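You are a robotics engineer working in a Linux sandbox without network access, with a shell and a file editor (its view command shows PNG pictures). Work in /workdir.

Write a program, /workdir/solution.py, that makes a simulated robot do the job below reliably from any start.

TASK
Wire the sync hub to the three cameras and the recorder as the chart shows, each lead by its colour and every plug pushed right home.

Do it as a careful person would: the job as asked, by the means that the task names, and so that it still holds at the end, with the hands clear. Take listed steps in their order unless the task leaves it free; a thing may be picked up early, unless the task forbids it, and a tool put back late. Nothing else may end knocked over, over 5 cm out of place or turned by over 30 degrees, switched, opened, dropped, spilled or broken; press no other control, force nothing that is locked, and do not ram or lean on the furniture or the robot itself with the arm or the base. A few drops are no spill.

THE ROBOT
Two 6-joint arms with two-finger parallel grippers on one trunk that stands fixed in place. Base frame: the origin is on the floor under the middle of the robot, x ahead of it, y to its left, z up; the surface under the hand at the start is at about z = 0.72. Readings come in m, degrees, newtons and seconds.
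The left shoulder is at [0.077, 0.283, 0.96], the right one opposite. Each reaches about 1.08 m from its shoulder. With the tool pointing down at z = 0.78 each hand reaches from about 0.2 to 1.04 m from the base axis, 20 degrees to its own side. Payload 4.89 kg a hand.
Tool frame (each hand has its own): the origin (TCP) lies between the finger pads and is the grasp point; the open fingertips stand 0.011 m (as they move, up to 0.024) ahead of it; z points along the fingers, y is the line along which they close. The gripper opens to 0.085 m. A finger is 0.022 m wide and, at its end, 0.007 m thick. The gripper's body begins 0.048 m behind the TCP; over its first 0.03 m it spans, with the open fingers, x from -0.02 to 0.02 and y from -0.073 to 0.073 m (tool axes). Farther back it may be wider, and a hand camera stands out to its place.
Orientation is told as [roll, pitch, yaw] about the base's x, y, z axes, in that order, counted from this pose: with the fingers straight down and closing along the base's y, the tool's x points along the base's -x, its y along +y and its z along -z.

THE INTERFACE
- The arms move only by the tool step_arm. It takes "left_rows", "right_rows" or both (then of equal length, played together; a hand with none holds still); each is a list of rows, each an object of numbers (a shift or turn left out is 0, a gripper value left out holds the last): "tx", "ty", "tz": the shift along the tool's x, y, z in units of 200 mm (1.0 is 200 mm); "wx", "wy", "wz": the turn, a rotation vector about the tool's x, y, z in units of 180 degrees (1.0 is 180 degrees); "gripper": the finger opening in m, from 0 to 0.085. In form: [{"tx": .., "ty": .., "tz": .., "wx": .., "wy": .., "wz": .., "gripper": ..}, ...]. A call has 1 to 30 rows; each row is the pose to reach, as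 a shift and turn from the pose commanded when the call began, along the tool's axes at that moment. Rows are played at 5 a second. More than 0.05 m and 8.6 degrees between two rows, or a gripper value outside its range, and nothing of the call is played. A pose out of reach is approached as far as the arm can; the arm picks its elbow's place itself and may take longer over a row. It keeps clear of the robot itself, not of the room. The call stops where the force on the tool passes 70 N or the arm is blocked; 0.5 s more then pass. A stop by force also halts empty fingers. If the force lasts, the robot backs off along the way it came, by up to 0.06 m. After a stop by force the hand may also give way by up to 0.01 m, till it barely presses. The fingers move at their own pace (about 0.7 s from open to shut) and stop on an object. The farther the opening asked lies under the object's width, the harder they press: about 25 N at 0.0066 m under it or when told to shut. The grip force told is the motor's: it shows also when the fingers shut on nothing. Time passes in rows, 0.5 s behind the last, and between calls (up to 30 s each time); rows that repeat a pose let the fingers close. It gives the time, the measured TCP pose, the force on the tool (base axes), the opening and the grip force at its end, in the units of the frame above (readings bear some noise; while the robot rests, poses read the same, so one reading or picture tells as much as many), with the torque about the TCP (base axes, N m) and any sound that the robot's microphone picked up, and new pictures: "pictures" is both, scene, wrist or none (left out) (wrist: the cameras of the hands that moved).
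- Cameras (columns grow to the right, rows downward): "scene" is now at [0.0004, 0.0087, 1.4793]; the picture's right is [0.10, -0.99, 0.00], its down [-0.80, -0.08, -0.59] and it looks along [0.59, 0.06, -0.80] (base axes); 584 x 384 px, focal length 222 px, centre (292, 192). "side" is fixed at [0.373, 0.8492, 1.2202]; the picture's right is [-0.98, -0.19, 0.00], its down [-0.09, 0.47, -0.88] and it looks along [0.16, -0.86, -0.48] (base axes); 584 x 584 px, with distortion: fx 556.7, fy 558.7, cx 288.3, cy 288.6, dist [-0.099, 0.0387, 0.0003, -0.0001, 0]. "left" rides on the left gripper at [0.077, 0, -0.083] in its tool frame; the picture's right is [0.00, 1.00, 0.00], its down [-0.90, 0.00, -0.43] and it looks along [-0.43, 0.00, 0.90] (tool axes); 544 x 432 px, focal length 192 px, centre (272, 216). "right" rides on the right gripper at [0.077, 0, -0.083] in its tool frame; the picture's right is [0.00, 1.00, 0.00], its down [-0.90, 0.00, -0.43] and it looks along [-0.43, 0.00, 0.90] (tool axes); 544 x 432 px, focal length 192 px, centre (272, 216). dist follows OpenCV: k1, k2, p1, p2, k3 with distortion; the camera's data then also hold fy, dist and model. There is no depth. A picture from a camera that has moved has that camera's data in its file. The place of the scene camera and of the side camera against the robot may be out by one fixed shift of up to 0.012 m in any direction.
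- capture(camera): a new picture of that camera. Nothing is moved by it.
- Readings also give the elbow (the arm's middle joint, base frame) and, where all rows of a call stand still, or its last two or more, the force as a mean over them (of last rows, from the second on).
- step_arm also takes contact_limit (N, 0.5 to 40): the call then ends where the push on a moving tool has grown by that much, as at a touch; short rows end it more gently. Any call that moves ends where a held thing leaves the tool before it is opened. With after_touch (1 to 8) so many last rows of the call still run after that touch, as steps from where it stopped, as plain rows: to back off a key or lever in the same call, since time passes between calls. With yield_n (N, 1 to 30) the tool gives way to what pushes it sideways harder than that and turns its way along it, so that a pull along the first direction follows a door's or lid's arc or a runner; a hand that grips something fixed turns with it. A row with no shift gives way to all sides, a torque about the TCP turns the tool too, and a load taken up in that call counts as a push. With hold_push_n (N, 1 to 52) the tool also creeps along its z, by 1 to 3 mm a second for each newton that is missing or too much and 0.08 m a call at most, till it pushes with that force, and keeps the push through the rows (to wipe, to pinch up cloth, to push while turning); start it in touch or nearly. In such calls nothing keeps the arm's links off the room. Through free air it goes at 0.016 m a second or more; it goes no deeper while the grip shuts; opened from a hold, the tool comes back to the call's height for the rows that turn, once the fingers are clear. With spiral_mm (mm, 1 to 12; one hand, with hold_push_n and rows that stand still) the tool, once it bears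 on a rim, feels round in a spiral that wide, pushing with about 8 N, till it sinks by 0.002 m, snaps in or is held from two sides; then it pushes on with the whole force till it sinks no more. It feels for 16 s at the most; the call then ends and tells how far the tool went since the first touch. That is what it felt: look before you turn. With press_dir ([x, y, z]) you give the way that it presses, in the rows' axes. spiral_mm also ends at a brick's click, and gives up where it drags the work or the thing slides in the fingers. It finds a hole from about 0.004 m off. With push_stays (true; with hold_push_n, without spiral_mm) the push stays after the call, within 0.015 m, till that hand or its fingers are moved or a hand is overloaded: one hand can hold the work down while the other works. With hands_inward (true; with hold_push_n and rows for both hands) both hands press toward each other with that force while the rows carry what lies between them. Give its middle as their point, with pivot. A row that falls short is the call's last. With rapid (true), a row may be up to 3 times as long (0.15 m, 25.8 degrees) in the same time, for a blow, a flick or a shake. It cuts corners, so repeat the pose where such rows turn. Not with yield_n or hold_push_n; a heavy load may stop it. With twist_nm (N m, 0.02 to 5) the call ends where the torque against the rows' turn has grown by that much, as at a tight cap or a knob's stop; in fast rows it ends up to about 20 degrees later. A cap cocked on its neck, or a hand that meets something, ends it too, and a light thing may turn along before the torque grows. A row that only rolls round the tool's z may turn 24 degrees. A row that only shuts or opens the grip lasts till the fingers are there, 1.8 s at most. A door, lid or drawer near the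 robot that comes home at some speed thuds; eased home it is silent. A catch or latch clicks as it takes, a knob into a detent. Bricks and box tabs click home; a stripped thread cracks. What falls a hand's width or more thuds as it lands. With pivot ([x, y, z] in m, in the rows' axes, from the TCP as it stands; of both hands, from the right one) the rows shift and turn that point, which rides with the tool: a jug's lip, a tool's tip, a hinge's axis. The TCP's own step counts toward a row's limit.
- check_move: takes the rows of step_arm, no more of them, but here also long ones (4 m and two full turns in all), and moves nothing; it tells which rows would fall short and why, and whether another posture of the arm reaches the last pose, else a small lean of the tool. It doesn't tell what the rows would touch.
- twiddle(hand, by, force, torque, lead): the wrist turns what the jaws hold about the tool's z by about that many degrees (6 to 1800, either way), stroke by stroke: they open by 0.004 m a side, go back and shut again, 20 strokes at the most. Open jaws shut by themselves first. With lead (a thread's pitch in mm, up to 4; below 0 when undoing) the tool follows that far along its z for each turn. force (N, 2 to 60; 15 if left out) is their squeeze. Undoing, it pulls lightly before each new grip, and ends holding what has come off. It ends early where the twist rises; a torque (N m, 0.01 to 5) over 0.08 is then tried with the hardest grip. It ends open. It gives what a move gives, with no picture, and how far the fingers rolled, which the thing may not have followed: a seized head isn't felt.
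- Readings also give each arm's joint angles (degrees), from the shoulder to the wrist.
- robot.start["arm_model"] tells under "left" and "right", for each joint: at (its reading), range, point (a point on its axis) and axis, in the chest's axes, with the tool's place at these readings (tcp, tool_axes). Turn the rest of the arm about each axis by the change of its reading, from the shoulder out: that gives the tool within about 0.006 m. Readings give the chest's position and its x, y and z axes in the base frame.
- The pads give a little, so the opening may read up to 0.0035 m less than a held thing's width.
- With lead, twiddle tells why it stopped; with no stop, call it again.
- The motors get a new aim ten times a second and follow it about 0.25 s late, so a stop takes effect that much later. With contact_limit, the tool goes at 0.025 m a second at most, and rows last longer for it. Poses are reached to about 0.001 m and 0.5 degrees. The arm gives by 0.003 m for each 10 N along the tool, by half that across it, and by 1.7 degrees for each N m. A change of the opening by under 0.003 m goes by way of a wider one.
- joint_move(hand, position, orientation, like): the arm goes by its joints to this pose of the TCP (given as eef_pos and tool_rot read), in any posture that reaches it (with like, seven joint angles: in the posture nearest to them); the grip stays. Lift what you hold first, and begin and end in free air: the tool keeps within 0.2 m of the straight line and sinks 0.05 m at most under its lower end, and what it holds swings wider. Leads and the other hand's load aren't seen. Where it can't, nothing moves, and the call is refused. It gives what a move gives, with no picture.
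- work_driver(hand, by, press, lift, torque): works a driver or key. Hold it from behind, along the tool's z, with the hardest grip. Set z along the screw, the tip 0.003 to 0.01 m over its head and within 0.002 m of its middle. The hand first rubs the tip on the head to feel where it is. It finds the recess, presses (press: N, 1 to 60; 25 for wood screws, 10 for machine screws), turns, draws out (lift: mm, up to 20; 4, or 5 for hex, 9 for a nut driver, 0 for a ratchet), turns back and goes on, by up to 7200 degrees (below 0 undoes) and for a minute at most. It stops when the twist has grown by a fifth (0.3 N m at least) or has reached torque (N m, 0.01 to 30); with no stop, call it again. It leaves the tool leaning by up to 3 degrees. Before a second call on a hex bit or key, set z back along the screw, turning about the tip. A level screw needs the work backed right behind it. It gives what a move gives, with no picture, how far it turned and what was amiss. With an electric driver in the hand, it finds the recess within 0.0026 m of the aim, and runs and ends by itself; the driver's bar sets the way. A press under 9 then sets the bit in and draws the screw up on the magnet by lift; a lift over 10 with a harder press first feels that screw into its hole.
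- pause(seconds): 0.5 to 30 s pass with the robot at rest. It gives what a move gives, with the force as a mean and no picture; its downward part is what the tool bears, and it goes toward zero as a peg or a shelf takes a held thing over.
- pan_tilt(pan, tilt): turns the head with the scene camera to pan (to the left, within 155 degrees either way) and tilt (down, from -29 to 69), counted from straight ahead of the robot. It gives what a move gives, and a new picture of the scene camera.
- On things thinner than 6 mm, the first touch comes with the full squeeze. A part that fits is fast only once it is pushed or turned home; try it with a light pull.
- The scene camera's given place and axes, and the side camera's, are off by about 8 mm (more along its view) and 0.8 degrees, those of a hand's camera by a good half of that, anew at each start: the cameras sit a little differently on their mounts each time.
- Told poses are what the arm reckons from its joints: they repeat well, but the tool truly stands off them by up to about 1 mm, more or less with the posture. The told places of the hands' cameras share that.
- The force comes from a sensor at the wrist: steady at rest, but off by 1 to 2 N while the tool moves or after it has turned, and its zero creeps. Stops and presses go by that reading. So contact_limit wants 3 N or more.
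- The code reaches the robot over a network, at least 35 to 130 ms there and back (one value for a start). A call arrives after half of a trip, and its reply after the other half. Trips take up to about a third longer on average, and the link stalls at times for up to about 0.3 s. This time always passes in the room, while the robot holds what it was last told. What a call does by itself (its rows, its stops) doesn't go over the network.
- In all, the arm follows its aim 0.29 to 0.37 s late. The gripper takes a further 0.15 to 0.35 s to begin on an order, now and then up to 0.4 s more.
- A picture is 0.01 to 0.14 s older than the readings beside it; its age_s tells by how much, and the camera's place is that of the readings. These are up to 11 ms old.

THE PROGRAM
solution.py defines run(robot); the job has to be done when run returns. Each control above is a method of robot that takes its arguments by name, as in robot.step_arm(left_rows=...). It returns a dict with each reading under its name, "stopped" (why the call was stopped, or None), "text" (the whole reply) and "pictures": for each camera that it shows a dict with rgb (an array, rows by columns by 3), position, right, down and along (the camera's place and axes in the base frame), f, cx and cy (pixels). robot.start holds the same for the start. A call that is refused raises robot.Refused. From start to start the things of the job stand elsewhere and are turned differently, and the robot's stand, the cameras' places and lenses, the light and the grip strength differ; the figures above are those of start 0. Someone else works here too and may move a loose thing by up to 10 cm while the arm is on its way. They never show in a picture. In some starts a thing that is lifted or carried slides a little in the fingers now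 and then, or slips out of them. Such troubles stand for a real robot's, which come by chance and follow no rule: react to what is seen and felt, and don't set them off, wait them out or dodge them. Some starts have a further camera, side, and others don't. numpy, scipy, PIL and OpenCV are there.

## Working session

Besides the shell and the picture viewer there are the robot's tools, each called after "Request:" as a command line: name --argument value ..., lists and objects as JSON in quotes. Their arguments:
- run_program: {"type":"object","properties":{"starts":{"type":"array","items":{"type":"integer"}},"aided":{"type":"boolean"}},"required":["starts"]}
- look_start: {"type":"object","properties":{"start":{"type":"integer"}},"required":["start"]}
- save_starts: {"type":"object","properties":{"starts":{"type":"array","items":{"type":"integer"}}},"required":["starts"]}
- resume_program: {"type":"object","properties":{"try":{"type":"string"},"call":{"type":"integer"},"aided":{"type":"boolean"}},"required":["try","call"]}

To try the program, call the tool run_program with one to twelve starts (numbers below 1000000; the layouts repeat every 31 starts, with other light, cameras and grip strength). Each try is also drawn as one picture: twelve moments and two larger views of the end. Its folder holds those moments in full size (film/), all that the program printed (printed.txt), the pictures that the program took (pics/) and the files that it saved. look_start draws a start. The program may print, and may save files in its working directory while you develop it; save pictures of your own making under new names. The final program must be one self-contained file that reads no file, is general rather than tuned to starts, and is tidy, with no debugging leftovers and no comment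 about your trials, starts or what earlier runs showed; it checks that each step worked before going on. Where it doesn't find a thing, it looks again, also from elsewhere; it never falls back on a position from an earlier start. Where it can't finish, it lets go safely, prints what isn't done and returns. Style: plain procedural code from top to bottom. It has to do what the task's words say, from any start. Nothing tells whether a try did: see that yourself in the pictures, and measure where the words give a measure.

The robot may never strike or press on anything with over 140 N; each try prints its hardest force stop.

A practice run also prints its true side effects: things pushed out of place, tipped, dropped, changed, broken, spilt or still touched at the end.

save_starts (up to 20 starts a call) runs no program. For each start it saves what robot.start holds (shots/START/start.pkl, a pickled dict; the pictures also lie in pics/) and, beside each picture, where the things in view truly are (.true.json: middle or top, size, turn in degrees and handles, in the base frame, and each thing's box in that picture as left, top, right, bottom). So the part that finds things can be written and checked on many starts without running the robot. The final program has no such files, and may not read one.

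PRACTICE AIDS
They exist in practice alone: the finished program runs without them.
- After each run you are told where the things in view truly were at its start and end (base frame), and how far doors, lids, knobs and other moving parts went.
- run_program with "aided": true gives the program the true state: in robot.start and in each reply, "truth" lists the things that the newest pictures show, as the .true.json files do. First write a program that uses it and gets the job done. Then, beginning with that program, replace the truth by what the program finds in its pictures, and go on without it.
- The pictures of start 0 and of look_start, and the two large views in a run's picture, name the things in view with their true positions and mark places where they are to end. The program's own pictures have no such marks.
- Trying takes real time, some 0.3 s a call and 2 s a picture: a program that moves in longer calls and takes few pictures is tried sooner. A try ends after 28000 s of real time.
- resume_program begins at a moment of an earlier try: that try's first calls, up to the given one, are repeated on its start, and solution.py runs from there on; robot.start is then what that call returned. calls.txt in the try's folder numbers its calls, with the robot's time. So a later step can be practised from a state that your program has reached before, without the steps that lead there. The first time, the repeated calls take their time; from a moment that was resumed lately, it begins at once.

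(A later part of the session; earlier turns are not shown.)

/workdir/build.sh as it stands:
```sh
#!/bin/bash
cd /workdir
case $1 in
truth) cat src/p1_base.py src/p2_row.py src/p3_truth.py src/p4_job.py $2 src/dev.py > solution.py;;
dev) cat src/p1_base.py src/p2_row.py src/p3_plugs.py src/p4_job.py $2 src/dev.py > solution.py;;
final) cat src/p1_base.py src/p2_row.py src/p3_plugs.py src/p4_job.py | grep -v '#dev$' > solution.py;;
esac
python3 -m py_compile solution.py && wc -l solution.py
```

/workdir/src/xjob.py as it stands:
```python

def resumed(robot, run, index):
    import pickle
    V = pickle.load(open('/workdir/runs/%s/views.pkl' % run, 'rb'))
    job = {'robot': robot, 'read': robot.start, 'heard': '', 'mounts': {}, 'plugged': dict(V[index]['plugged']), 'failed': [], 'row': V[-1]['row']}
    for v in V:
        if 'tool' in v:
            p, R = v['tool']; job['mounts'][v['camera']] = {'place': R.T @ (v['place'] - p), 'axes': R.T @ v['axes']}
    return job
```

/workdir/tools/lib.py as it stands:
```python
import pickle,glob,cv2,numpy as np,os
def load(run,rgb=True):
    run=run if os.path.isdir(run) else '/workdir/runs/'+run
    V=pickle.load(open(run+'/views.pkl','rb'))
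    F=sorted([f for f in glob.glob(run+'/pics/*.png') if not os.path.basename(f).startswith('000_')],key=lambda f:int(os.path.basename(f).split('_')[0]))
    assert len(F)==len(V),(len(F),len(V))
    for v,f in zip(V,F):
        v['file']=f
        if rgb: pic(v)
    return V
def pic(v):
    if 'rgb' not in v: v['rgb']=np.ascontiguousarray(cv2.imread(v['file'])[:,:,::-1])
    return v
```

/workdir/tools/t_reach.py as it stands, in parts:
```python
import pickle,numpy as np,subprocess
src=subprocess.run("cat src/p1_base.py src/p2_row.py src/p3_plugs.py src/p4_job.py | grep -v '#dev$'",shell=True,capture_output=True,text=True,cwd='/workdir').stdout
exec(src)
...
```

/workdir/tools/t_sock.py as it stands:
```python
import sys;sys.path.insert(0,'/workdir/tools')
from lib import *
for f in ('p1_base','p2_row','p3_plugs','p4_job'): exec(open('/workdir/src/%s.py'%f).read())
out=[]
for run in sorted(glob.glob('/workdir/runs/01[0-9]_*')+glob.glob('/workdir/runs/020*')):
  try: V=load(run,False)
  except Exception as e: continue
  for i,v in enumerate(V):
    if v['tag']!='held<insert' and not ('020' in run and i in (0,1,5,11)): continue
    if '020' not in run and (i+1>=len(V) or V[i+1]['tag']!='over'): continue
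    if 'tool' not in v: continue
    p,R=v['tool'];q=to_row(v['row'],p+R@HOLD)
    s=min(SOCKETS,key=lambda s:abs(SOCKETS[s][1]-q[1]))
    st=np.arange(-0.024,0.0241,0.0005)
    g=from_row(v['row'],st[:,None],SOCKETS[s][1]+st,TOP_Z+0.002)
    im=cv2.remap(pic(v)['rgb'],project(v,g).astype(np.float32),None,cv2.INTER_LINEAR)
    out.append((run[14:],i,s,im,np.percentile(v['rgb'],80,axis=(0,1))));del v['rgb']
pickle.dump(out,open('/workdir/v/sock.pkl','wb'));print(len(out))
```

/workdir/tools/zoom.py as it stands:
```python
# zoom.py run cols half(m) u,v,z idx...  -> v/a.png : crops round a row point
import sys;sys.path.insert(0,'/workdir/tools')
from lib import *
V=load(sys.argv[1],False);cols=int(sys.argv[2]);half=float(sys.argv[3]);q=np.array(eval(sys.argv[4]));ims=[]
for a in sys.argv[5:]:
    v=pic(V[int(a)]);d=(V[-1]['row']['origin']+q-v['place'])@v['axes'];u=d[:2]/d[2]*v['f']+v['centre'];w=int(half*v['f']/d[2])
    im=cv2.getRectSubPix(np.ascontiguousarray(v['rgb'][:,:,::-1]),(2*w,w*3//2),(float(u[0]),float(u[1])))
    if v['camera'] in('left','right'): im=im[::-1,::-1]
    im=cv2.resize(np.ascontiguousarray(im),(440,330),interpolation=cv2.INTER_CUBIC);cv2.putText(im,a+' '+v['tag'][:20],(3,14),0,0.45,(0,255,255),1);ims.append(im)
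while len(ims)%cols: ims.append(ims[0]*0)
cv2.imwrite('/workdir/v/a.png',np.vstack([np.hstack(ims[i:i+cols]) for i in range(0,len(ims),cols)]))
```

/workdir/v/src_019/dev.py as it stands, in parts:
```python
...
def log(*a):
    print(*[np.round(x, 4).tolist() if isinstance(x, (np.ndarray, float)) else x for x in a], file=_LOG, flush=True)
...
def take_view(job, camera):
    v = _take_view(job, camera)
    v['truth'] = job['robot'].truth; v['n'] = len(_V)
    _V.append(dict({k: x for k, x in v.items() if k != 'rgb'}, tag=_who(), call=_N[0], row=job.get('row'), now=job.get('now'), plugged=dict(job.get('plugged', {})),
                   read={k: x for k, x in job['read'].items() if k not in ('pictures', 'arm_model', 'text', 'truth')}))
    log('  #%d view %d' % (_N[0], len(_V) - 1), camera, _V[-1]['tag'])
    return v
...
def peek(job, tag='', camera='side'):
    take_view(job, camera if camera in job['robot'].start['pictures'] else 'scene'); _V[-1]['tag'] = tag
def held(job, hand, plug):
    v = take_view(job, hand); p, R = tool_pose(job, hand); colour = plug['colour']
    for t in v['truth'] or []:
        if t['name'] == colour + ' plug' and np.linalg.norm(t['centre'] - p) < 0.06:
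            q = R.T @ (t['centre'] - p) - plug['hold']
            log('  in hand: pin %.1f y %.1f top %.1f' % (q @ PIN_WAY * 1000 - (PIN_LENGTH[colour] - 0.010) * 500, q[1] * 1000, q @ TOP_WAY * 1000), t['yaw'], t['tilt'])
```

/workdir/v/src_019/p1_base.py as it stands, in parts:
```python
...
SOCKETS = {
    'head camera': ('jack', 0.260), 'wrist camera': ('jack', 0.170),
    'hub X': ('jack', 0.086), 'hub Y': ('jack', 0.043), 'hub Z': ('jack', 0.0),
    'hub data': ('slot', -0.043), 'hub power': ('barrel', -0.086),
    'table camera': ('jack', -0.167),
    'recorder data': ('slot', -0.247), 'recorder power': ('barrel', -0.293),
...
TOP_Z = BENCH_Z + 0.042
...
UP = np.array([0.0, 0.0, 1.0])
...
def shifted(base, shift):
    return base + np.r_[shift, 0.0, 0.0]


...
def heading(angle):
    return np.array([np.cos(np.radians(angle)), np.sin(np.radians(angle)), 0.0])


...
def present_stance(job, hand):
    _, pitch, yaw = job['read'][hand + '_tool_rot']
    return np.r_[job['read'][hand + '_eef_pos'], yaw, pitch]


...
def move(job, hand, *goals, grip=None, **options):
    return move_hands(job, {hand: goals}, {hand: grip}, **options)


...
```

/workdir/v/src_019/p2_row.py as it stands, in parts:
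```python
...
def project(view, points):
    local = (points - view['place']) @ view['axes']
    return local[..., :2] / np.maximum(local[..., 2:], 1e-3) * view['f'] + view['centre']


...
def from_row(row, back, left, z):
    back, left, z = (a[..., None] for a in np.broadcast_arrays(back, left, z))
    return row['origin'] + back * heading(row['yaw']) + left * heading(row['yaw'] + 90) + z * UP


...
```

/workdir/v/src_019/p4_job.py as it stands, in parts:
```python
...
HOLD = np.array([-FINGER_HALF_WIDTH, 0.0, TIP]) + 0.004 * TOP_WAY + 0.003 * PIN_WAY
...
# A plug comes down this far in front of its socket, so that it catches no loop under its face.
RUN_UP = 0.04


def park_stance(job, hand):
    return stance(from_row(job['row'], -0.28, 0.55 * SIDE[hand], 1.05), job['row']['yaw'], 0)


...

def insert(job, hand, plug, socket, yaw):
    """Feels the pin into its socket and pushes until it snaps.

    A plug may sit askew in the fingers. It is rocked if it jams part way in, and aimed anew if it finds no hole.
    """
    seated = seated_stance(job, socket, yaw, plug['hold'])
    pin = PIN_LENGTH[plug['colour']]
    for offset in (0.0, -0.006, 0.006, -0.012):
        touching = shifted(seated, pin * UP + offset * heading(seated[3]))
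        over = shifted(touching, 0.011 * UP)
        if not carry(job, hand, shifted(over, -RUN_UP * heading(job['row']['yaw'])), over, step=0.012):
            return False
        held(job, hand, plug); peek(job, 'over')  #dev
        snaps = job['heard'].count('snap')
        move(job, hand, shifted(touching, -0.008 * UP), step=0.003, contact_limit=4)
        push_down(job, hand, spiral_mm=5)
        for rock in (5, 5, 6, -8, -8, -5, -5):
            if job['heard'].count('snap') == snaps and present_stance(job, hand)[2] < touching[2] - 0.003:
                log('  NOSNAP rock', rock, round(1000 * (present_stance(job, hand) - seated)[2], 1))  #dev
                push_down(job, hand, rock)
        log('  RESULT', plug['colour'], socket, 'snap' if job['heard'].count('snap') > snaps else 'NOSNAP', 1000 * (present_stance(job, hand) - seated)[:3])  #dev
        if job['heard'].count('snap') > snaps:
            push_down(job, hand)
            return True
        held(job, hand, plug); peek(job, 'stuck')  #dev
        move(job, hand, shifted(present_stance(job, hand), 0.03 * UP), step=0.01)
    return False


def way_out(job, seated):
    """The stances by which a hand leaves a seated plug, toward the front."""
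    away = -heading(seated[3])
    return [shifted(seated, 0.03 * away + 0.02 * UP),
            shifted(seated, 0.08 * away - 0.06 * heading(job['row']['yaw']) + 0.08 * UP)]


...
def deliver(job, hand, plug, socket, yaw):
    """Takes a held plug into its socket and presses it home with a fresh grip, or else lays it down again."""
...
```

View /workdir/v/a.png

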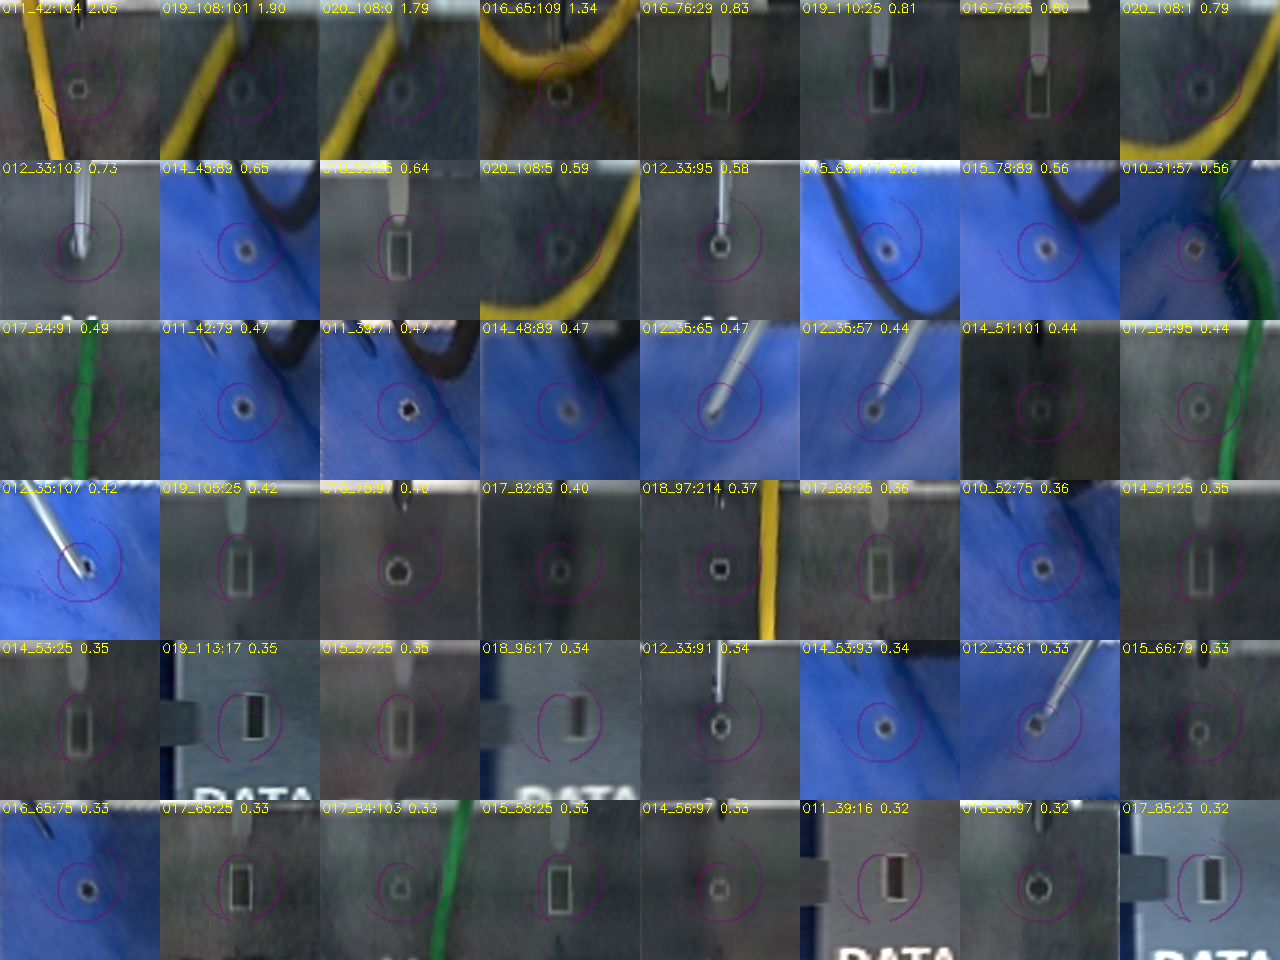

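```bash
cd /workdir && python3 - <<'E'
s=open('src/p4_job.py').read()
new='''def cable_by(job, hand, socket):
    """Whether a cable shows on the plain top round a socket, to either side of the pin that is held over it."""
    view, yaw = take_view(job, hand), present_stance(job, hand)[3]
    across = np.arange(0.005, 0.0111, 0.001)
    grid = (from_row(job['row'], 0.0, SOCKETS[socket][1], TOP_Z + 0.002)
            + np.arange(-0.011, 0.0111, 0.001)[:, None, None] * heading(yaw)
            + np.r_[-across, across][:, None] * heading(yaw + 90))
    patch = cv2.remap(cv2.blur(view['rgb'], (3, 3)), project(view, grid).astype(np.float32), None, cv2.INTER_LINEAR)
    top = np.median(patch, axis=(0, 1))
    oddness = (abs(patch - top).max(axis=2) + np.ptp(patch - top, axis=2)) / (top.max() + 15)
    job['odd'] = np.percentile(oddness, 95)  #dev
    return np.percentile(oddness, 95) > 0.6


def insert(job, hand, plug, socket, yaw):'''
s=s.replace("def insert(job, hand, plug, socket, yaw):",new,1)
open('src/p4_job.py','w').write(s)
s=open('tools/t_sock.py').read()
s=s.replace("out.append((run[14:],i,s,im,np.percentile(v['rgb'],80,axis=(0,1))))","take_view=lambda j,h:v;job=dict(row=v['row'],read=v['read']);cable_by(job,v['camera'],s);out.append((job['odd'],run[14:],i,s,im))")
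open('tools/t_sock.py','w').write(s)
E
cat > tools/t_sock2.py <<'E'
import pickle,numpy as np,cv2
res=pickle.load(open('/workdir/v/sock.pkl','rb'))
res.sort(key=lambda r:-r[0])
print(np.round(np.percentile([r[0] for r in res],[50,80,90,95,98]),2))
ims=[]
for sc,run,i,s,im in res[:32]:
    im=np.clip(im[:,:,::-1]*1.5,0,255).astype(np.uint8)
    im=cv2.resize(np.ascontiguousarray(im[::-1,::-1]),(140,140));cv2.putText(im,'%s:%d %.2f'%(run.replace('start',''),i,sc),(2,12),0,0.42,(0,255,255),1);ims.append(im)
cv2.imwrite('/workdir/v/a.png',np.vstack([np.hstack(ims[i:i+8]) for i in range(0,32,8)]))
E
python3 tools/t_sock.py && python3 tools/t_sock2.py
```

```text
899
[0.18 0.25 0.31 0.4  0.49]
```

View /workdir/v/a.png

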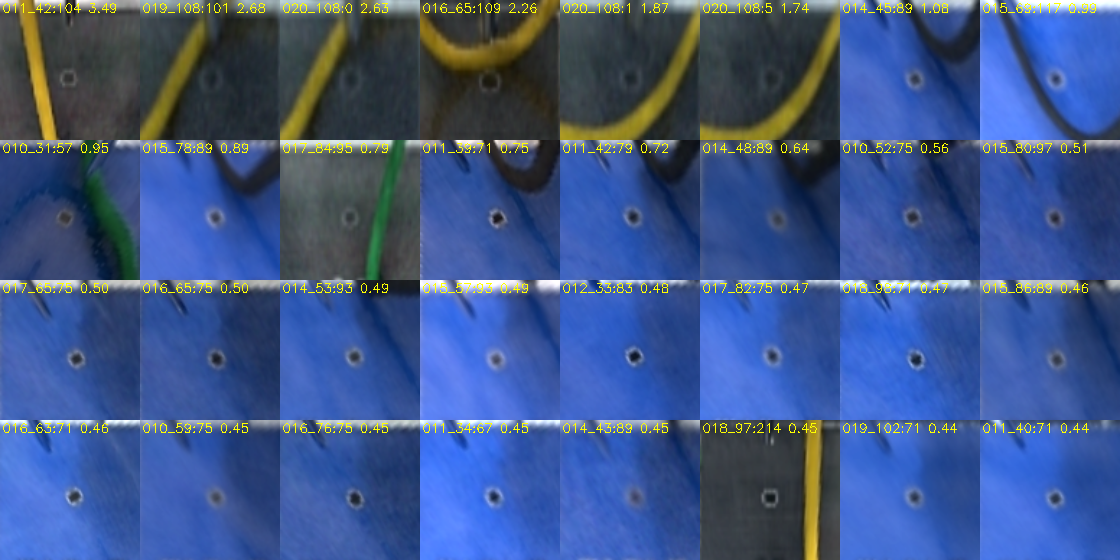

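```bash
cd /workdir && python3 - <<'E'
s=open('src/p4_job.py').read()
new='''def clear_socket(job, hand, socket, touching):
    """While a cable lies by a socket, sweeps it aside with the pin, just over the device's top."""
    over = present_stance(job, hand)
    for stroke in SWEEPS:
        if not cable_by(job, hand, socket):
            return
        log('  SWEEP', socket, job['odd'])  #dev
        path = [shifted(touching, from_row(job['row'], back, left, 0.0015) - job['row']['origin'])
                for back, left in stroke]
        move(job, hand, shifted(path[0], 0.015 * UP), *path, step=0.005, contact_limit=8)
        move(job, hand, shifted(present_stance(job, hand), 0.005 * UP), over, step=0.012)


def insert(job, hand, plug, socket, yaw):'''
s=s.replace("def insert(job, hand, plug, socket, yaw):",new,1)
s=s.replace('''RUN_UP = 0.04
''','''RUN_UP = 0.04
# Strokes that sweep a cable off a socket, as places behind it and left of it: outward, forward, backward.
SWEEPS = ([(0, 0), (0.025, 0), (-0.03, 0), (0, 0), (0, 0.016), (0, -0.016)],
          [(0.025, 0), (-0.05, 0)], [(-0.03, 0), (0.035, 0)])
''',1)
s=s.replace('''        held(job, hand, plug); peek(job, 'over')  #dev
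''','''        clear_socket(job, hand, socket, touching)
        held(job, hand, plug); peek(job, 'over')  #dev
''',1)
open('src/p4_job.py','w').write(s)
E
cat > src/x.py <<'E'

def run(robot):
    job = resumed(robot, '019_start108', 101)
    hand = 'right'; socket = 'hub power'; yaw = 0.0
    plug = {'colour': 'black', 'hold': HOLD, 'wide': False}
    global raise_loop
    raise_loop = lambda *a: True
    deliver(job, hand, plug, socket, yaw)
    take_view(job, hand)
E
./build.sh dev "src/xjob.py src/x.py"
```

```text
996 solution.py
```

Request:
resume_program --try "019_start108" --call 302 --aided true

```text
start 108: the program ran to its end; ended at 542 s after 25 calls; force stops 0; side effects: none; picture: runs/021_start108/film.png
truly, at the start (base frame, m): red sync lead middle [0.534, -0.008, 0.724]; red plug middle [0.479, 0.225, 0.727], turned -4.0 degrees; red plug middle [0.585, -0.241, 0.727], turned 175.0 degrees; white sync lead middle [0.523, 0.047, 0.723]; white plug middle [0.542, 0.293, 0.727], turned -4.0 degrees; white plug middle [0.504, -0.198, 0.727], turned 176.0 degrees; yellow sync lead middle [0.638, -0.044, 0.724]; yellow plug middle [0.588, 0.199, 0.727], turned 11.0 degrees; yellow plug middle [0.692, -0.285, 0.727], turned -164.0 degrees; black sync lead middle [0.645, 0.176, 0.723]; black plug middle [0.654, 0.42, 0.727], turned -5.0 degrees; black plug middle [0.605, -0.067, 0.727], turned 167.0 degrees; green sync lead middle [0.687, 0.054, 0.723]; green plug middle [0.695, 0.302, 0.727], turned -1.0 degrees; green plug middle [0.682, -0.195, 0.727], turned 179.0 degrees; yellow pattern block middle [0.511, 0.497, 0.732], turned -86.0 degrees
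truly, at the end (base frame, m): red sync lead middle [0.84, 0.237, 0.838]; red plug middle [0.767, 0.36, 0.775], turned 60.0 degrees; red plug middle [0.767, 0.143, 0.775], turned -180.0 degrees; white sync lead middle [0.811, -0.025, 0.791]; white plug middle [0.767, 0.057, 0.778], turned 0.0 degrees; white plug middle [0.768, -0.147, 0.778], turned 180.0 degrees; yellow sync lead middle [0.753, 0.045, 0.8]; yellow plug middle [0.767, -0.067, 0.775], turned 120.0 degrees; yellow plug middle [0.767, 0.186, 0.775], turned -91.0 degrees; black sync lead middle [0.796, -0.059, 0.82]; black plug middle [0.767, 0.014, 0.777], turned -1.0 degrees; black plug middle [0.767, -0.193, 0.777], turned 121.0 degrees; green sync lead middle [0.827, 0.162, 0.805]; green plug middle [0.767, 0.27, 0.775], turned 60.0 degrees; green plug middle [0.767, 0.1, 0.775], turned -180.0 degrees; white pattern block middle [0.511, 0.625, 0.732], turned -90.0 degrees
```

```bash
cd /workdir && cut -c1-170 runs/021_start108/log.txt; python3 - <<'E'
import pickle
V=pickle.load(open('/workdir/runs/021_start108/views.pkl','rb'));print([(i,v['camera']) for i,v in enumerate(V)])
E
python3 tools/zoom.py 021_start108 4 0.1 "(0,-0.06,0.78)" 0 1 2 -1
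```

```text
  #1 t501 carry<insert r [747.8, 14.2, 814.2] [-0.1, -34.9, 0.1] F[2.8, -1.8, 6.1] w14.7  
  #2 view 0 right cable_by<clear_socket
  SWEEP hub power 2.2444
  #3 t504 clear_socket<insert r [754.6, 14.1, 804.9] [-0.1, -35.1, 0.1] F[2.5, -0.2, -1.3] w14.7  STOP row 10 (right hand): the force on the tool changed by as much as wa
  #4 t505 clear_socket<insert r [746.7, 14.6, 814.6] [0.3, -35.0, 0.2] F[0.8, -0.5, -0.9] w14.7  
  #5 view 1 right cable_by<clear_socket
  SWEEP hub power 2.3125
  #6 t509 clear_socket<insert r [757.6, 14.8, 805.6] [-0.2, -34.7, 0.2] F[-0.6, 0.1, 0.0] w14.7  
  #7 t512 clear_socket<insert r [697.6, 13.9, 804.0] [-0.1, -35.3, 0.2] F[0.8, 0.5, 0.6] w14.7  
  #8 t514 clear_socket<insert r [747.4, 14.4, 814.7] [0.2, -34.6, 0.3] F[0.7, 0.0, 0.6] w14.7  
  #9 view 2 right cable_by<clear_socket
  SWEEP hub power 2.1465
  #10 t517 clear_socket<insert r [722.4, 13.6, 804.8] [0.3, -35.1, -0.3] F[-0.7, 0.9, 0.7] w14.7  
  #11 t519 clear_socket<insert r [753.6, 14.3, 804.6] [-0.4, -35.2, 0.6] F[0.8, -0.3, 0.2] w15.3  STOP row 8 (right hand): the force on the tool changed by as much as was
  #12 t520 clear_socket<insert r [747.7, 14.7, 814.5] [0.4, -34.7, 0.2] F[0.0, -0.6, -0.2] w15.3  
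  #13 view 3 right held<insert
  in hand: pin 1.8 y 0.1 top 0.6 0.0 12
  #14 view 4 scene peek<insert
  #15 t522 insert<deliver r [747.7, 14.3, 804.8] [-0.3, -34.7, 0.1] F[-0.4, 0.5, 1.3] w15.3  STOP row 6 (right hand): the force on the tool changed by as much as was aske
  #16 t529 push_down<insert r [749.4, 14.1, 795.0] [-0.4, -39.0, 0.8] F[0.1, 1.0, 1.3] w14.7 HEARD snap STOP row 5 (right hand): it sank and bears again, or is held from 
  RESULT black hub power snap [2.1448, -0.2082, 1.4039]
  #17 t531 push_down<insert r [748.7, 14.2, 794.1] [-0.4, -39.9, 0.6] F[-6.4, -3.1, 20.0] w14.7  
  #18 t533 set_grip<deliver r [749.4, 14.2, 793.5] [-0.4, -40.1, 0.5] F[0.5, 0.6, -0.2] w27.9  
  #19 t534 deliver r [747.5, 13.9, 802.3] [-0.4, -33.6, 0.5] F[0.3, 0.7, -1.1] w27.9  
  #20 t535 deliver r [747.3, 15.1, 794.5] [0.3, -35.0, 0.2] F[-0.9, 0.6, 0.9] w27.9  
  #21 t536 set_grip<deliver r [747.2, 14.7, 794.6] [0.1, -35.0, 0.2] F[-0.9, -0.9, 1.1] w15.3  
  #22 t538 push_down<press_home r [746.6, 14.3, 793.9] [0.3, -36.0, -0.1] F[-7.9, -4.3, 19.7] w15.3  
  #23 t539 set_grip<let_go r [747.4, 14.4, 793.5] [0.3, -36.1, -0.1] F[-0.3, 0.8, 0.7] w27.9  
  #24 t542 let_go<press_home r [609.6, 14.2, 865.7] [0.2, -35.2, -0.1] F[-0.6, 0.3, -0.6] w27.9  
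  #25 view 5 right 
cpu 0.1572
[(0, 'right'), (1, 'right'), (2, 'right'), (3, 'right'), (4, 'scene'), (5, 'right')]
```

View /workdir/v/a.png

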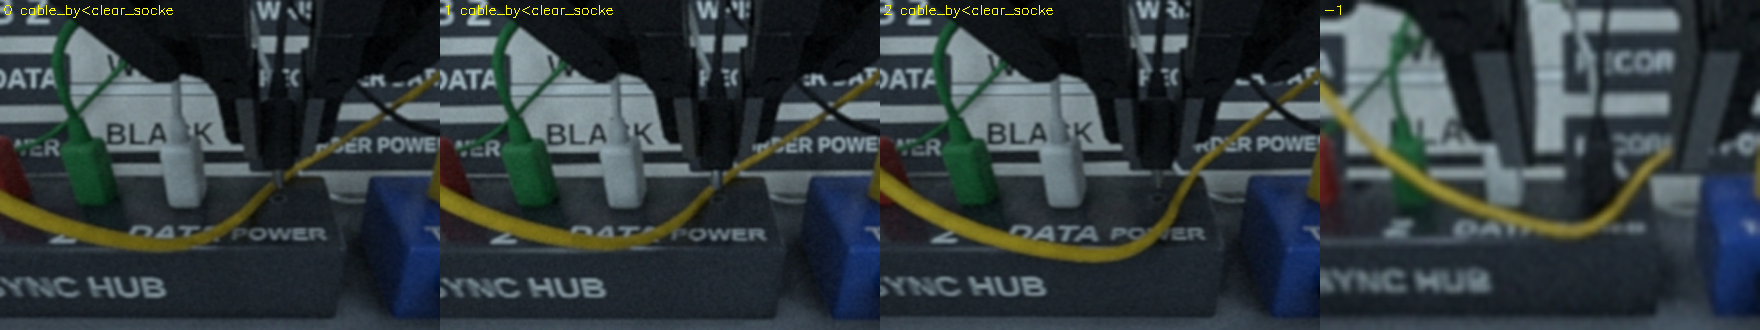

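```bash
cd /workdir && python3 - <<'E'
import re
s=open('src/p4_job.py').read()
a=s.index('def clear_socket');b=s.index('def insert(')
s=s[:a]+'''def clear_socket(job, hand, socket, touching):
    """While a cable lies by a socket, feels for the top with the pin and circles just over it to sweep it clear."""
    over, yaw = present_stance(job, hand), job['row']['yaw']
    for start in (180, 0, 90):
        if not cable_by(job, hand, socket):
            return
        log('  SWEEP', socket, job['odd'])  #dev
        circle = [shifted(touching, 0.022 * np.cos(angle) * heading(yaw) + 0.016 * np.sin(angle) * heading(yaw + 90))
                  for angle in np.radians(start + np.arange(0, 451, 30))]
        move(job, hand, shifted(circle[0], 0.011 * UP))
        move(job, hand, shifted(circle[0], -0.004 * UP), step=0.002, contact_limit=4)
        lift = (present_stance(job, hand)[2] - touching[2] + 0.0025) * UP
        move(job, hand, *[shifted(place, lift) for place in circle], step=0.008, contact_limit=12)
        move(job, hand, shifted(present_stance(job, hand), 0.01 * UP), over, step=0.012)


'''+s[b:]
a=s.index('# Strokes that sweep');b=s.index('\n\ndef park_stance')
s=s[:a]+s[b:]
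s=s.replace("np.arange(0.005, 0.0111, 0.001)","np.linspace(0.005, 0.01, 6)").replace("np.arange(-0.011, 0.0111, 0.001)","np.linspace(-0.009, 0.011, 21)")
open('src/p4_job.py','w').write(s)
E
sed -n 10,20p src/p4_job.py; ./build.sh dev "src/xjob.py src/x.py"
```

```text
# How far a free plug may be taken from the socket that holds its lead's other end.
TETHER = 0.40
# The height of a held plug at which the rest of its lead hangs clear of the bench.
HANG_Z = BENCH_Z + 0.45
# A plug comes down this far in front of its socket, so that it catches no loop under its face.
RUN_UP = 0.04


def park_stance(job, hand):
    return stance(from_row(job['row'], -0.28, 0.55 * SIDE[hand], 1.05), job['row']['yaw'], 0)

996 solution.py
```

Request:
resume_program --try "019_start108" --call 302 --aided true

```text
start 108: the program ran to its end; ended at 557 s after 32 calls; force stops 0; side effects: sync yellow is still touched; picture: runs/022_start108/film.png
truly, at the start (base frame, m): red sync lead middle [0.534, -0.008, 0.724]; red plug middle [0.479, 0.225, 0.727], turned -4.0 degrees; red plug middle [0.585, -0.241, 0.727], turned 175.0 degrees; white sync lead middle [0.523, 0.047, 0.723]; white plug middle [0.542, 0.293, 0.727], turned -4.0 degrees; white plug middle [0.504, -0.198, 0.727], turned 176.0 degrees; yellow sync lead middle [0.638, -0.044, 0.724]; yellow plug middle [0.588, 0.199, 0.727], turned 11.0 degrees; yellow plug middle [0.692, -0.285, 0.727], turned -164.0 degrees; black sync lead middle [0.645, 0.176, 0.723]; black plug middle [0.654, 0.42, 0.727], turned -5.0 degrees; black plug middle [0.605, -0.067, 0.727], turned 167.0 degrees; green sync lead middle [0.687, 0.054, 0.723]; green plug middle [0.695, 0.302, 0.727], turned -1.0 degrees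; green plug middle [0.682, -0.195, 0.727], turned 179.0 degrees; yellow pattern block middle [0.511, 0.497, 0.732], turned -86.0 degrees
truly, at the end (base frame, m): red sync lead middle [0.84, 0.237, 0.838]; red plug middle [0.767, 0.36, 0.775], turned 60.0 degrees; red plug middle [0.767, 0.143, 0.775], turned -180.0 degrees; white sync lead middle [0.811, -0.025, 0.791]; white plug middle [0.767, 0.057, 0.778], turned 0.0 degrees; white plug middle [0.768, -0.147, 0.778], turned 179.0 degrees; yellow sync lead middle [0.686, 0.04, 0.827]; yellow plug middle [0.766, -0.067, 0.775], turned 122.0 degrees; yellow plug middle [0.765, 0.184, 0.775], turned -91.0 degrees; black sync lead middle [0.808, -0.057, 0.808]; black plug middle [0.767, 0.014, 0.777], turned 0.0 degrees; black plug middle [0.767, -0.193, 0.777], turned 121.0 degrees; green sync lead middle [0.827, 0.162, 0.805]; green plug middle [0.767, 0.27, 0.775], turned 60.0 degrees; green plug middle [0.767, 0.1, 0.775], turned -180.0 degrees; white pattern block middle [0.511, 0.625, 0.732], turned -90.0 degrees
```

```bash
cd /workdir && cut -c1-150 runs/022_start108/log.txt; python3 tools/zoom.py 022_start108 3 0.12 "(0,-0.05,0.78)" 0 1 2 3 5; ls runs/022_start108 runs/022_start108/film
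```

```text
  #1 t501 carry<insert r [747.8, 14.2, 814.2] [-0.1, -34.9, 0.1] F[2.8, -1.8, 6.1] w14.7  
  #2 view 0 right cable_by<clear_socket
  SWEEP hub power 2.6222
  #3 t502 clear_socket<insert r [725.4, 14.2, 814.9] [0.0, -35.0, 0.1] F[3.3, -2.1, 5.9] w14.7  
  #4 t505 clear_socket<insert r [725.1, 14.5, 804.6] [-0.1, -35.0, 0.6] F[0.4, 0.6, 0.3] w14.7  STOP row 8 (right hand): the force on the tool changed
  #5 t509 clear_socket<insert r [761.9, 25.4, 806.9] [0.5, -34.9, -0.2] F[-0.7, -0.9, 0.8] w14.7  
  #6 t512 clear_socket<insert r [747.4, -2.3, 807.1] [0.0, -34.9, 0.1] F[-0.4, 1.4, -0.7] w14.7  
  #7 t514 clear_socket<insert r [747.8, 15.0, 814.8] [-0.1, -35.0, 0.1] F[0.4, -0.1, -0.1] w14.7  
  #8 view 1 right cable_by<clear_socket
  SWEEP hub power 0.6055
  #9 t515 clear_socket<insert r [768.7, 13.7, 814.0] [-0.1, -35.0, 0.6] F[-0.1, -0.1, -0.7] w14.7  
  #10 t517 clear_socket<insert r [769.8, 14.4, 804.7] [-0.2, -35.0, 0.2] F[0.5, -0.1, 2.2] w14.7  STOP row 7 (right hand): the force on the tool chang
  #11 t521 clear_socket<insert r [732.1, 3.2, 807.5] [-0.1, -34.9, 0.2] F[0.4, 0.5, -1.1] w14.7  
  #12 t525 clear_socket<insert r [747.2, 30.6, 806.7] [0.4, -35.3, 0.2] F[0.3, -0.9, 0.0] w14.7  
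  #13 t526 clear_socket<insert r [747.8, 14.3, 815.0] [-0.1, -34.8, 0.2] F[0.1, -0.7, 0.4] w14.7  
  #14 view 2 right cable_by<clear_socket
  SWEEP hub power 1.5264
  #15 t527 clear_socket<insert r [747.4, 29.6, 813.9] [-0.1, -35.1, 0.1] F[-0.7, -0.6, 0.5] w14.7  
  #16 t529 clear_socket<insert r [746.6, 30.3, 804.6] [-0.1, -35.2, 0.1] F[1.4, 0.2, -0.2] w14.7  STOP row 8 (right hand): the force on the tool chang
  #17 t533 clear_socket<insert r [762.7, 3.7, 806.8] [-0.1, -34.7, 0.6] F[-1.5, -0.7, -0.5] w14.7  
  #18 t537 clear_socket<insert r [725.4, 14.0, 807.1] [0.6, -35.1, -0.2] F[0.9, 0.8, 0.3] w14.7  
  #19 t538 clear_socket<insert r [747.6, 14.2, 814.5] [-0.2, -35.0, 0.2] F[0.3, 0.6, -0.1] w14.7  
  #20 view 3 right held<insert
  in hand: pin 1.9 y -0.2 top 0.5 0.0 6
  #21 view 4 scene peek<insert
  #22 t540 insert<deliver r [747.8, 14.1, 804.3] [-0.2, -35.1, 0.2] F[2.0, -0.5, 0.7] w14.7  STOP row 6 (right hand): the force on the tool changed by
  #23 t544 push_down<insert r [747.6, 13.9, 794.5] [-0.1, -37.2, 0.0] F[-0.3, 0.0, 3.1] w14.7 HEARD snap STOP row 5 (right hand): it sank and bears ag
  RESULT black hub power snap [0.3448, -0.4082, 0.9039]
  #24 t546 push_down<insert r [747.1, 14.0, 794.2] [-0.1, -38.0, -0.1] F[-6.3, -2.6, 21.0] w14.7  
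  #25 t547 set_grip<deliver r [747.8, 13.9, 794.0] [0.0, -38.1, -0.2] F[0.9, -0.3, 0.1] w27.9  
  #26 t548 deliver r [748.3, 14.4, 803.3] [0.1, -33.8, 0.4] F[-0.4, -0.1, -0.4] w27.9  
  #27 t549 deliver r [747.6, 14.0, 793.2] [-0.3, -35.0, 0.5] F[0.3, 0.0, 0.4] w27.9  
  #28 t551 set_grip<deliver r [747.5, 14.0, 793.4] [-0.4, -35.1, 0.5] F[0.1, -0.9, 1.7] w15.3  
  #29 t553 push_down<press_home r [746.7, 14.2, 793.0] [-0.2, -35.9, 0.3] F[-3.1, -3.5, 19.1] w15.3  
  #30 t554 set_grip<let_go r [746.6, 14.2, 793.0] [-0.2, -35.9, 0.3] F[-0.6, -0.5, 0.8] w27.9  
  #31 t557 let_go<press_home r [610.2, 14.8, 864.9] [0.0, -35.4, 0.0] F[6.4, 3.6, -0.9] w28.5  
  #32 view 5 right 
cpu 0.1784
runs/022_start108:
calls.txt
film
film.png
log.txt
pics
printed.txt
solution.py
views.pkl

runs/022_start108/film:
00_497s.png
01_497s.png
02_525s.png
03_525s.png
04_525s.png
05_525s.png
06_538s.png
07_538s.png
08_538s.png
09_538s.png
10_557s.png
11_557s.png
```

View /workdir/v/a.png

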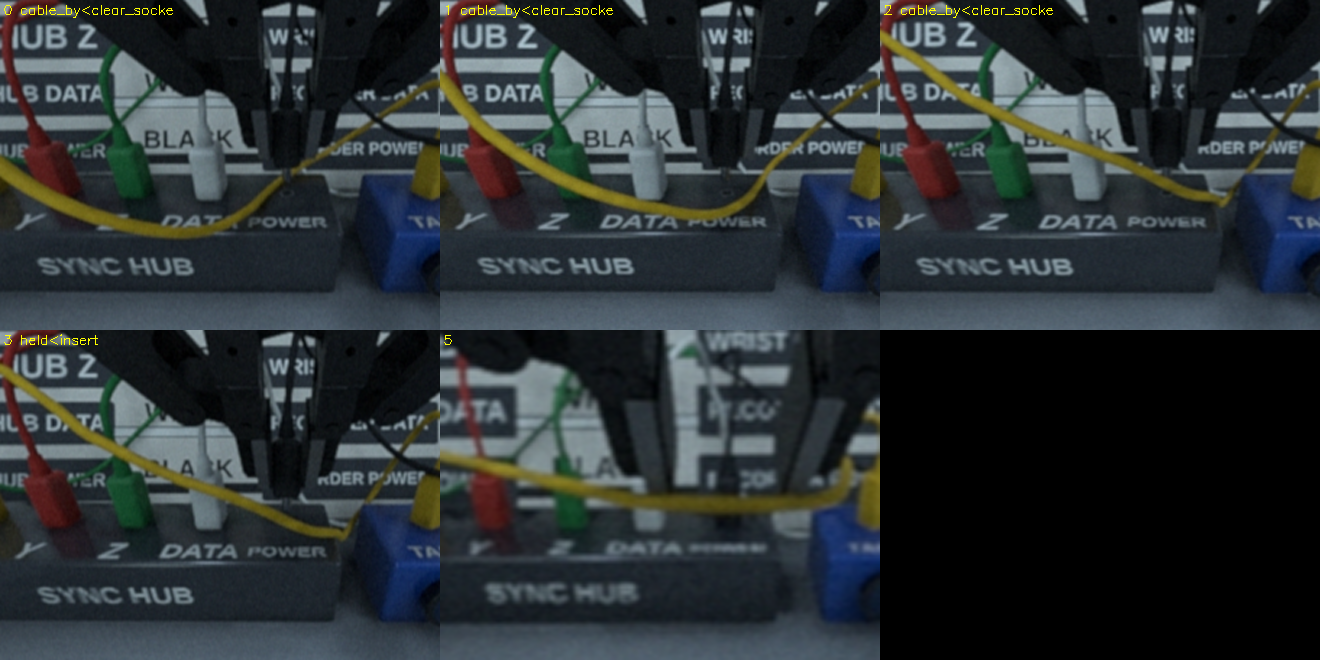

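```bash
cd /workdir && python3 - <<'E'
s=open('src/p4_job.py').read()
s=s.replace("np.linspace(-0.009, 0.011, 21)","np.linspace(-0.006, 0.01, 17)")
s=s.replace("for start in (180, 0, 90):","for angles in (np.arange(180, 631, 30), np.arange(0, -451, -30)):").replace("np.radians(start + np.arange(0, 451, 30))","np.radians(angles)")
s=s.replace("""    return [shifted(seated, 0.03 * away + 0.02 * UP),
            shifted(seated, 0.08 * away - 0.06 * heading(job['row']['yaw']) + 0.08 * UP)]""","""    return [shifted(seated, 0.03 * away + 0.03 * UP),
            shifted(seated, 0.06 * away - 0.05 * heading(job['row']['yaw']) + 0.13 * UP)]""")
s=s.replace('"""The stances by which a hand leaves a seated plug, toward the front."""','"""The stances by which a hand leaves a seated plug: toward the front, and steeply so as to hook no loop."""')
open('src/p4_job.py','w').write(s)
E
./build.sh dev "src/xjob.py src/x.py"; python3 tools/t_sock.py; python3 - <<'E'
import pickle
r=sorted(pickle.load(open('/workdir/v/sock.pkl','rb')),key=lambda r:-r[0])
print([(round(float(x[0]),2),x[1],x[2]) for x in r[:20]])
E
grep -n "view 117 " runs/015_start69/log.txt; grep -n "view 104 " runs/011_start42/log.txt; grep -n "view 109 " runs/016_start65/log.txt
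```

```text
996 solution.py
899
[(2.7, '019_start108', 101), (2.61, '011_start42', 104), (2.58, '020_start108', 0), (1.3, '016_start65', 109), (0.99, '015_start69', 117), (0.97, '010_start31', 57), (0.89, '014_start45', 89), (0.72, '015_start78', 89), (0.69, '011_start42', 79), (0.65, '017_start84', 95), (0.64, '011_start39', 71), (0.59, '014_start48', 89), (0.52, '010_start52', 75), (0.48, '015_start80', 97), (0.48, '016_start65', 75), (0.48, '017_start65', 75), (0.47, '015_start57', 93), (0.47, '014_start53', 93), (0.46, '017_start82', 75), (0.46, '012_start33', 83)]
362:  #290 view 117 right held<insert
330:  #262 view 104 left held<insert
351:  #280 view 109 right held<insert
```

Request:
resume_program --try "019_start108" --call 302 --aided true

```text
start 108: the program ran to its end; ended at 532 s after 21 calls; force stops 0; side effects: none; picture: runs/023_start108/film.png
truly, at the start (base frame, m): red sync lead middle [0.534, -0.008, 0.724]; red plug middle [0.479, 0.225, 0.727], turned -4.0 degrees; red plug middle [0.585, -0.241, 0.727], turned 175.0 degrees; white sync lead middle [0.523, 0.047, 0.723]; white plug middle [0.542, 0.293, 0.727], turned -4.0 degrees; white plug middle [0.504, -0.198, 0.727], turned 176.0 degrees; yellow sync lead middle [0.638, -0.044, 0.724]; yellow plug middle [0.588, 0.199, 0.727], turned 11.0 degrees; yellow plug middle [0.692, -0.285, 0.727], turned -164.0 degrees; black sync lead middle [0.645, 0.176, 0.723]; black plug middle [0.654, 0.42, 0.727], turned -5.0 degrees; black plug middle [0.605, -0.067, 0.727], turned 167.0 degrees; green sync lead middle [0.687, 0.054, 0.723]; green plug middle [0.695, 0.302, 0.727], turned -1.0 degrees; green plug middle [0.682, -0.195, 0.727], turned 179.0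 degrees; yellow pattern block middle [0.511, 0.497, 0.732], turned -86.0 degrees
truly, at the end (base frame, m): red sync lead middle [0.84, 0.237, 0.838]; red plug middle [0.767, 0.36, 0.775], turned 60.0 degrees; red plug middle [0.767, 0.143, 0.775], turned -180.0 degrees; white sync lead middle [0.811, -0.025, 0.791]; white plug middle [0.767, 0.057, 0.778], turned 0.0 degrees; white plug middle [0.768, -0.147, 0.778], turned 180.0 degrees; yellow sync lead middle [0.756, 0.044, 0.802]; yellow plug middle [0.767, -0.067, 0.775], turned 120.0 degrees; yellow plug middle [0.767, 0.186, 0.775], turned -91.0 degrees; black sync lead middle [0.795, -0.059, 0.82]; black plug middle [0.767, 0.014, 0.777], turned -1.0 degrees; black plug middle [0.767, -0.193, 0.777], turned 121.0 degrees; green sync lead middle [0.827, 0.162, 0.805]; green plug middle [0.767, 0.27, 0.775], turned 60.0 degrees; green plug middle [0.767, 0.1, 0.775], turned -180.0 degrees; wiring chart middle [0.933, 0.078, 0.853], turned -89.0 degrees
```

```bash
cd /workdir && grep -E "SWEEP|RESULT|let_go" runs/023_start108/log.txt | cut -c1-150
cat > src/x.py <<'E'

def run(robot):
    job = resumed(robot, '015_start69', 117)
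    hand = 'right'; socket = 'table camera'; yaw = 30.0
    plug = {'colour': 'yellow', 'hold': HOLD, 'wide': False}
    global raise_loop, lay_out
    raise_loop = lay_out = lambda *a: True
    deliver(job, hand, plug, socket, yaw)
    take_view(job, hand)
E
sed -n 358,362p runs/015_start69/log.txt | cut -c1-150; ./build.sh dev "src/xjob.py src/x.py"
```

```text
  SWEEP hub power 2.6
  RESULT black hub power snap [0.6448, -0.1082, 1.0039]
  #19 t530 set_grip<let_go r [747.0, 13.8, 793.1] [0.4, -36.1, -0.1] F[-0.4, -0.4, 0.5] w27.9  
  #20 t532 let_go<press_home r [639.6, 14.1, 914.7] [-0.3, -35.2, 0.3] F[0.2, -0.2, 0.0] w27.9  
  #286 t474 carry<lay_out r [447.0, -387.0, 1186.9] [0.0, -35.4, 90.3] F[-0.5, 0.2, 3.4] w14.8  
  #287 view 116 side peek<lay_out
  #288 t479 carry<lay_out r [828.5, -473.6, 876.2] [0.0, -34.7, 32.8] F[-1.2, 0.0, 1.7] w15.2  
  #289 t481 carry<insert r [850.4, -476.6, 818.7] [-0.1, -35.4, 30.2] F[-0.7, -0.3, 1.8] w15.2  
  #290 view 117 right held<insert
996 solution.py
```

Request:
resume_program --try "015_start69" --call 289 --aided true

```text
start 69: the program ran to its end; ended at 528 s after 26 calls; force stops 0; side effects: none; picture: runs/024_start69/film.png
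truly, at the start (base frame, m): red sync lead middle [0.607, -0.391, 0.723]; red plug middle [0.573, -0.144, 0.727], turned 8.0 degrees; red plug middle [0.642, -0.637, 0.727], turned -172.0 degrees; white sync lead middle [0.67, -0.243, 0.723]; white plug middle [0.688, 0.004, 0.727], turned -4.0 degrees; white plug middle [0.653, -0.488, 0.728], turned 176.0 degrees; yellow sync lead middle [0.729, -0.362, 0.724]; yellow plug middle [0.707, -0.117, 0.727], turned 3.0 degrees; yellow plug middle [0.738, -0.609, 0.727], turned -178.0 degrees; black sync lead middle [0.722, -0.219, 0.723]; black plug middle [0.727, 0.022, 0.727], turned 11.0 degrees; black plug middle [0.654, -0.453, 0.736], turned 158.0 degrees; green sync lead middle [0.805, -0.307, 0.723]; green plug middle [0.786, -0.058, 0.727], turned 4.0 degrees; green plug middle [0.822, -0.555, 0.727], turned -176.0 degrees; yellow pattern block middle [0.611, 0.097, 0.732], turned -86.0 degrees
truly, at the end (base frame, m): red sync lead middle [0.931, -0.169, 0.813]; red plug middle [0.867, -0.04, 0.775], turned 58.0 degrees; red plug middle [0.867, -0.257, 0.775], turned 180.0 degrees; white sync lead middle [0.916, -0.423, 0.782]; white plug middle [0.867, -0.547, 0.778], turned -178.0 degrees; white plug middle [0.867, -0.343, 0.777], turned 0.0 degrees; yellow sync lead middle [0.755, -0.385, 0.753]; yellow plug middle [0.526, -0.334, 0.727], turned 107.0 degrees; yellow plug middle [0.867, -0.467, 0.775], turned 121.0 degrees; black sync lead middle [0.874, -0.478, 0.801]; black plug middle [0.866, -0.386, 0.777], turned -2.0 degrees; black plug middle [0.866, -0.594, 0.778], turned 120.0 degrees; green sync lead middle [0.931, -0.23, 0.803]; green plug middle [0.867, -0.13, 0.775], turned 58.0 degrees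; green plug middle [0.867, -0.3, 0.775], turned 180.0 degrees; white pattern block middle [0.611, 0.225, 0.732], turned -90.0 degrees
```

```bash
cd /workdir && grep -E "SWEEP|RESULT|let_go|NOSNAP|in hand" runs/024_start69/log.txt | cut -c1-150; python3 tools/zoom.py 024_start69 4 0.07 "(0,-0.167,0.775)" 0 1 2 -1
```

```text
  SWEEP table camera 1.0228
  SWEEP table camera 0.6327
  in hand: pin -0.8 y 0.0 top -0.2 121.0 1
  RESULT yellow table camera snap [-0.366, -0.484, -1.4961]
  #24 t525 set_grip<let_go r [850.7, -477.0, 793.2] [-0.2, -35.9, 30.3] F[0.3, 0.2, 0.0] w28.1  
  #25 t528 let_go<press_home r [750.0, -505.1, 914.5] [-0.1, -35.2, 30.2] F[0.1, 0.1, 0.1] w28.1  
```

View /workdir/v/a.png

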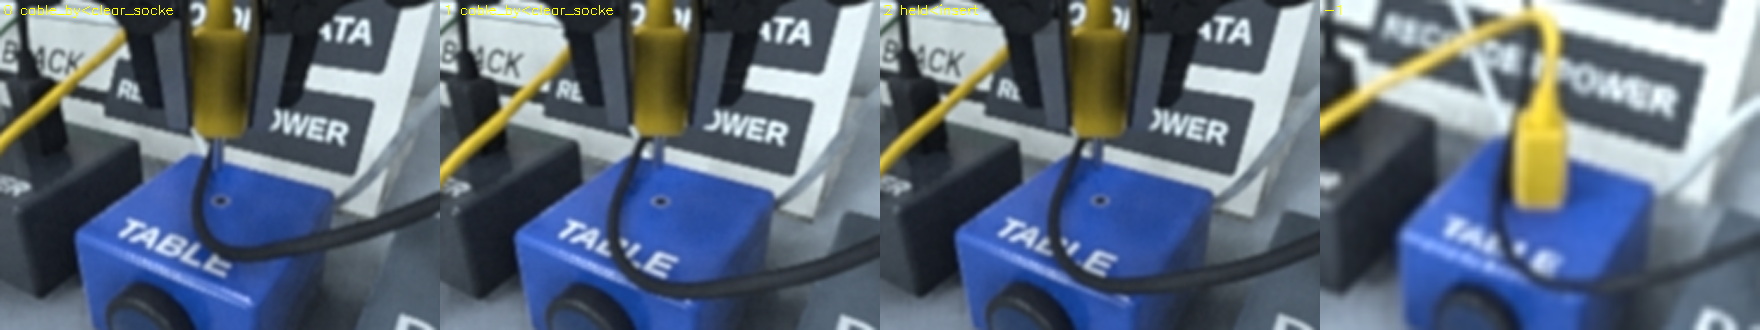

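```bash
cd /workdir; ./build.sh final && awk 'length>120{print FILENAME": "FNR": "length}' src/p1_base.py src/p2_row.py src/p3_plugs.py src/p4_job.py | head -40; awk 'length>120' solution.py; grep -n -E "log\(|peek|held\(|dbg|'odd'|truth" solution.py; python3 - <<'E'
import ast,collections,re
s=open('/workdir/solution.py').read();t=ast.parse(s)
names=[n.name for n in t.body if isinstance(n,ast.FunctionDef)]+[x.id for n in t.body if isinstance(n,ast.Assign) for tt in n.targets for x in ast.walk(tt) if isinstance(x,ast.Name)]
print([n for n in names if len(re.findall(r'\b'+n+r'\b',s))<2])
for f in t.body:
    if isinstance(f,ast.FunctionDef):
        st={x.id for x in ast.walk(f) if isinstance(x,ast.Name) and isinstance(x.ctx,ast.Store)}|{a.arg for a in f.args.args}
        ld={x.id for x in ast.walk(f) if isinstance(x,ast.Name) and isinstance(x.ctx,ast.Load)}
        if st-ld-{'_'}: print(f.name,st-ld-{'_'})
E
```

```text
900 solution.py
src/p4_job.py: 101: 123
src/p4_job.py: 130: 144
src/p4_job.py: 232: 162
src/p4_job.py: 281: 125
        cost = np.hypot(to_back - back + 0.04, to_left - left) + 2 * crowding(job, moved) + 5 * max(abs(to_left) - 0.33, 0)
        if move(job, hand, shifted(here, 0.02 * UP), midway, shifted(goal, 0.1 * UP), shifted(goal, 0.025 * UP), step=0.025):
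232:    soft = cv2.GaussianBlur(np.log(image + 10), (0, 0), 2.0)
['run']
```

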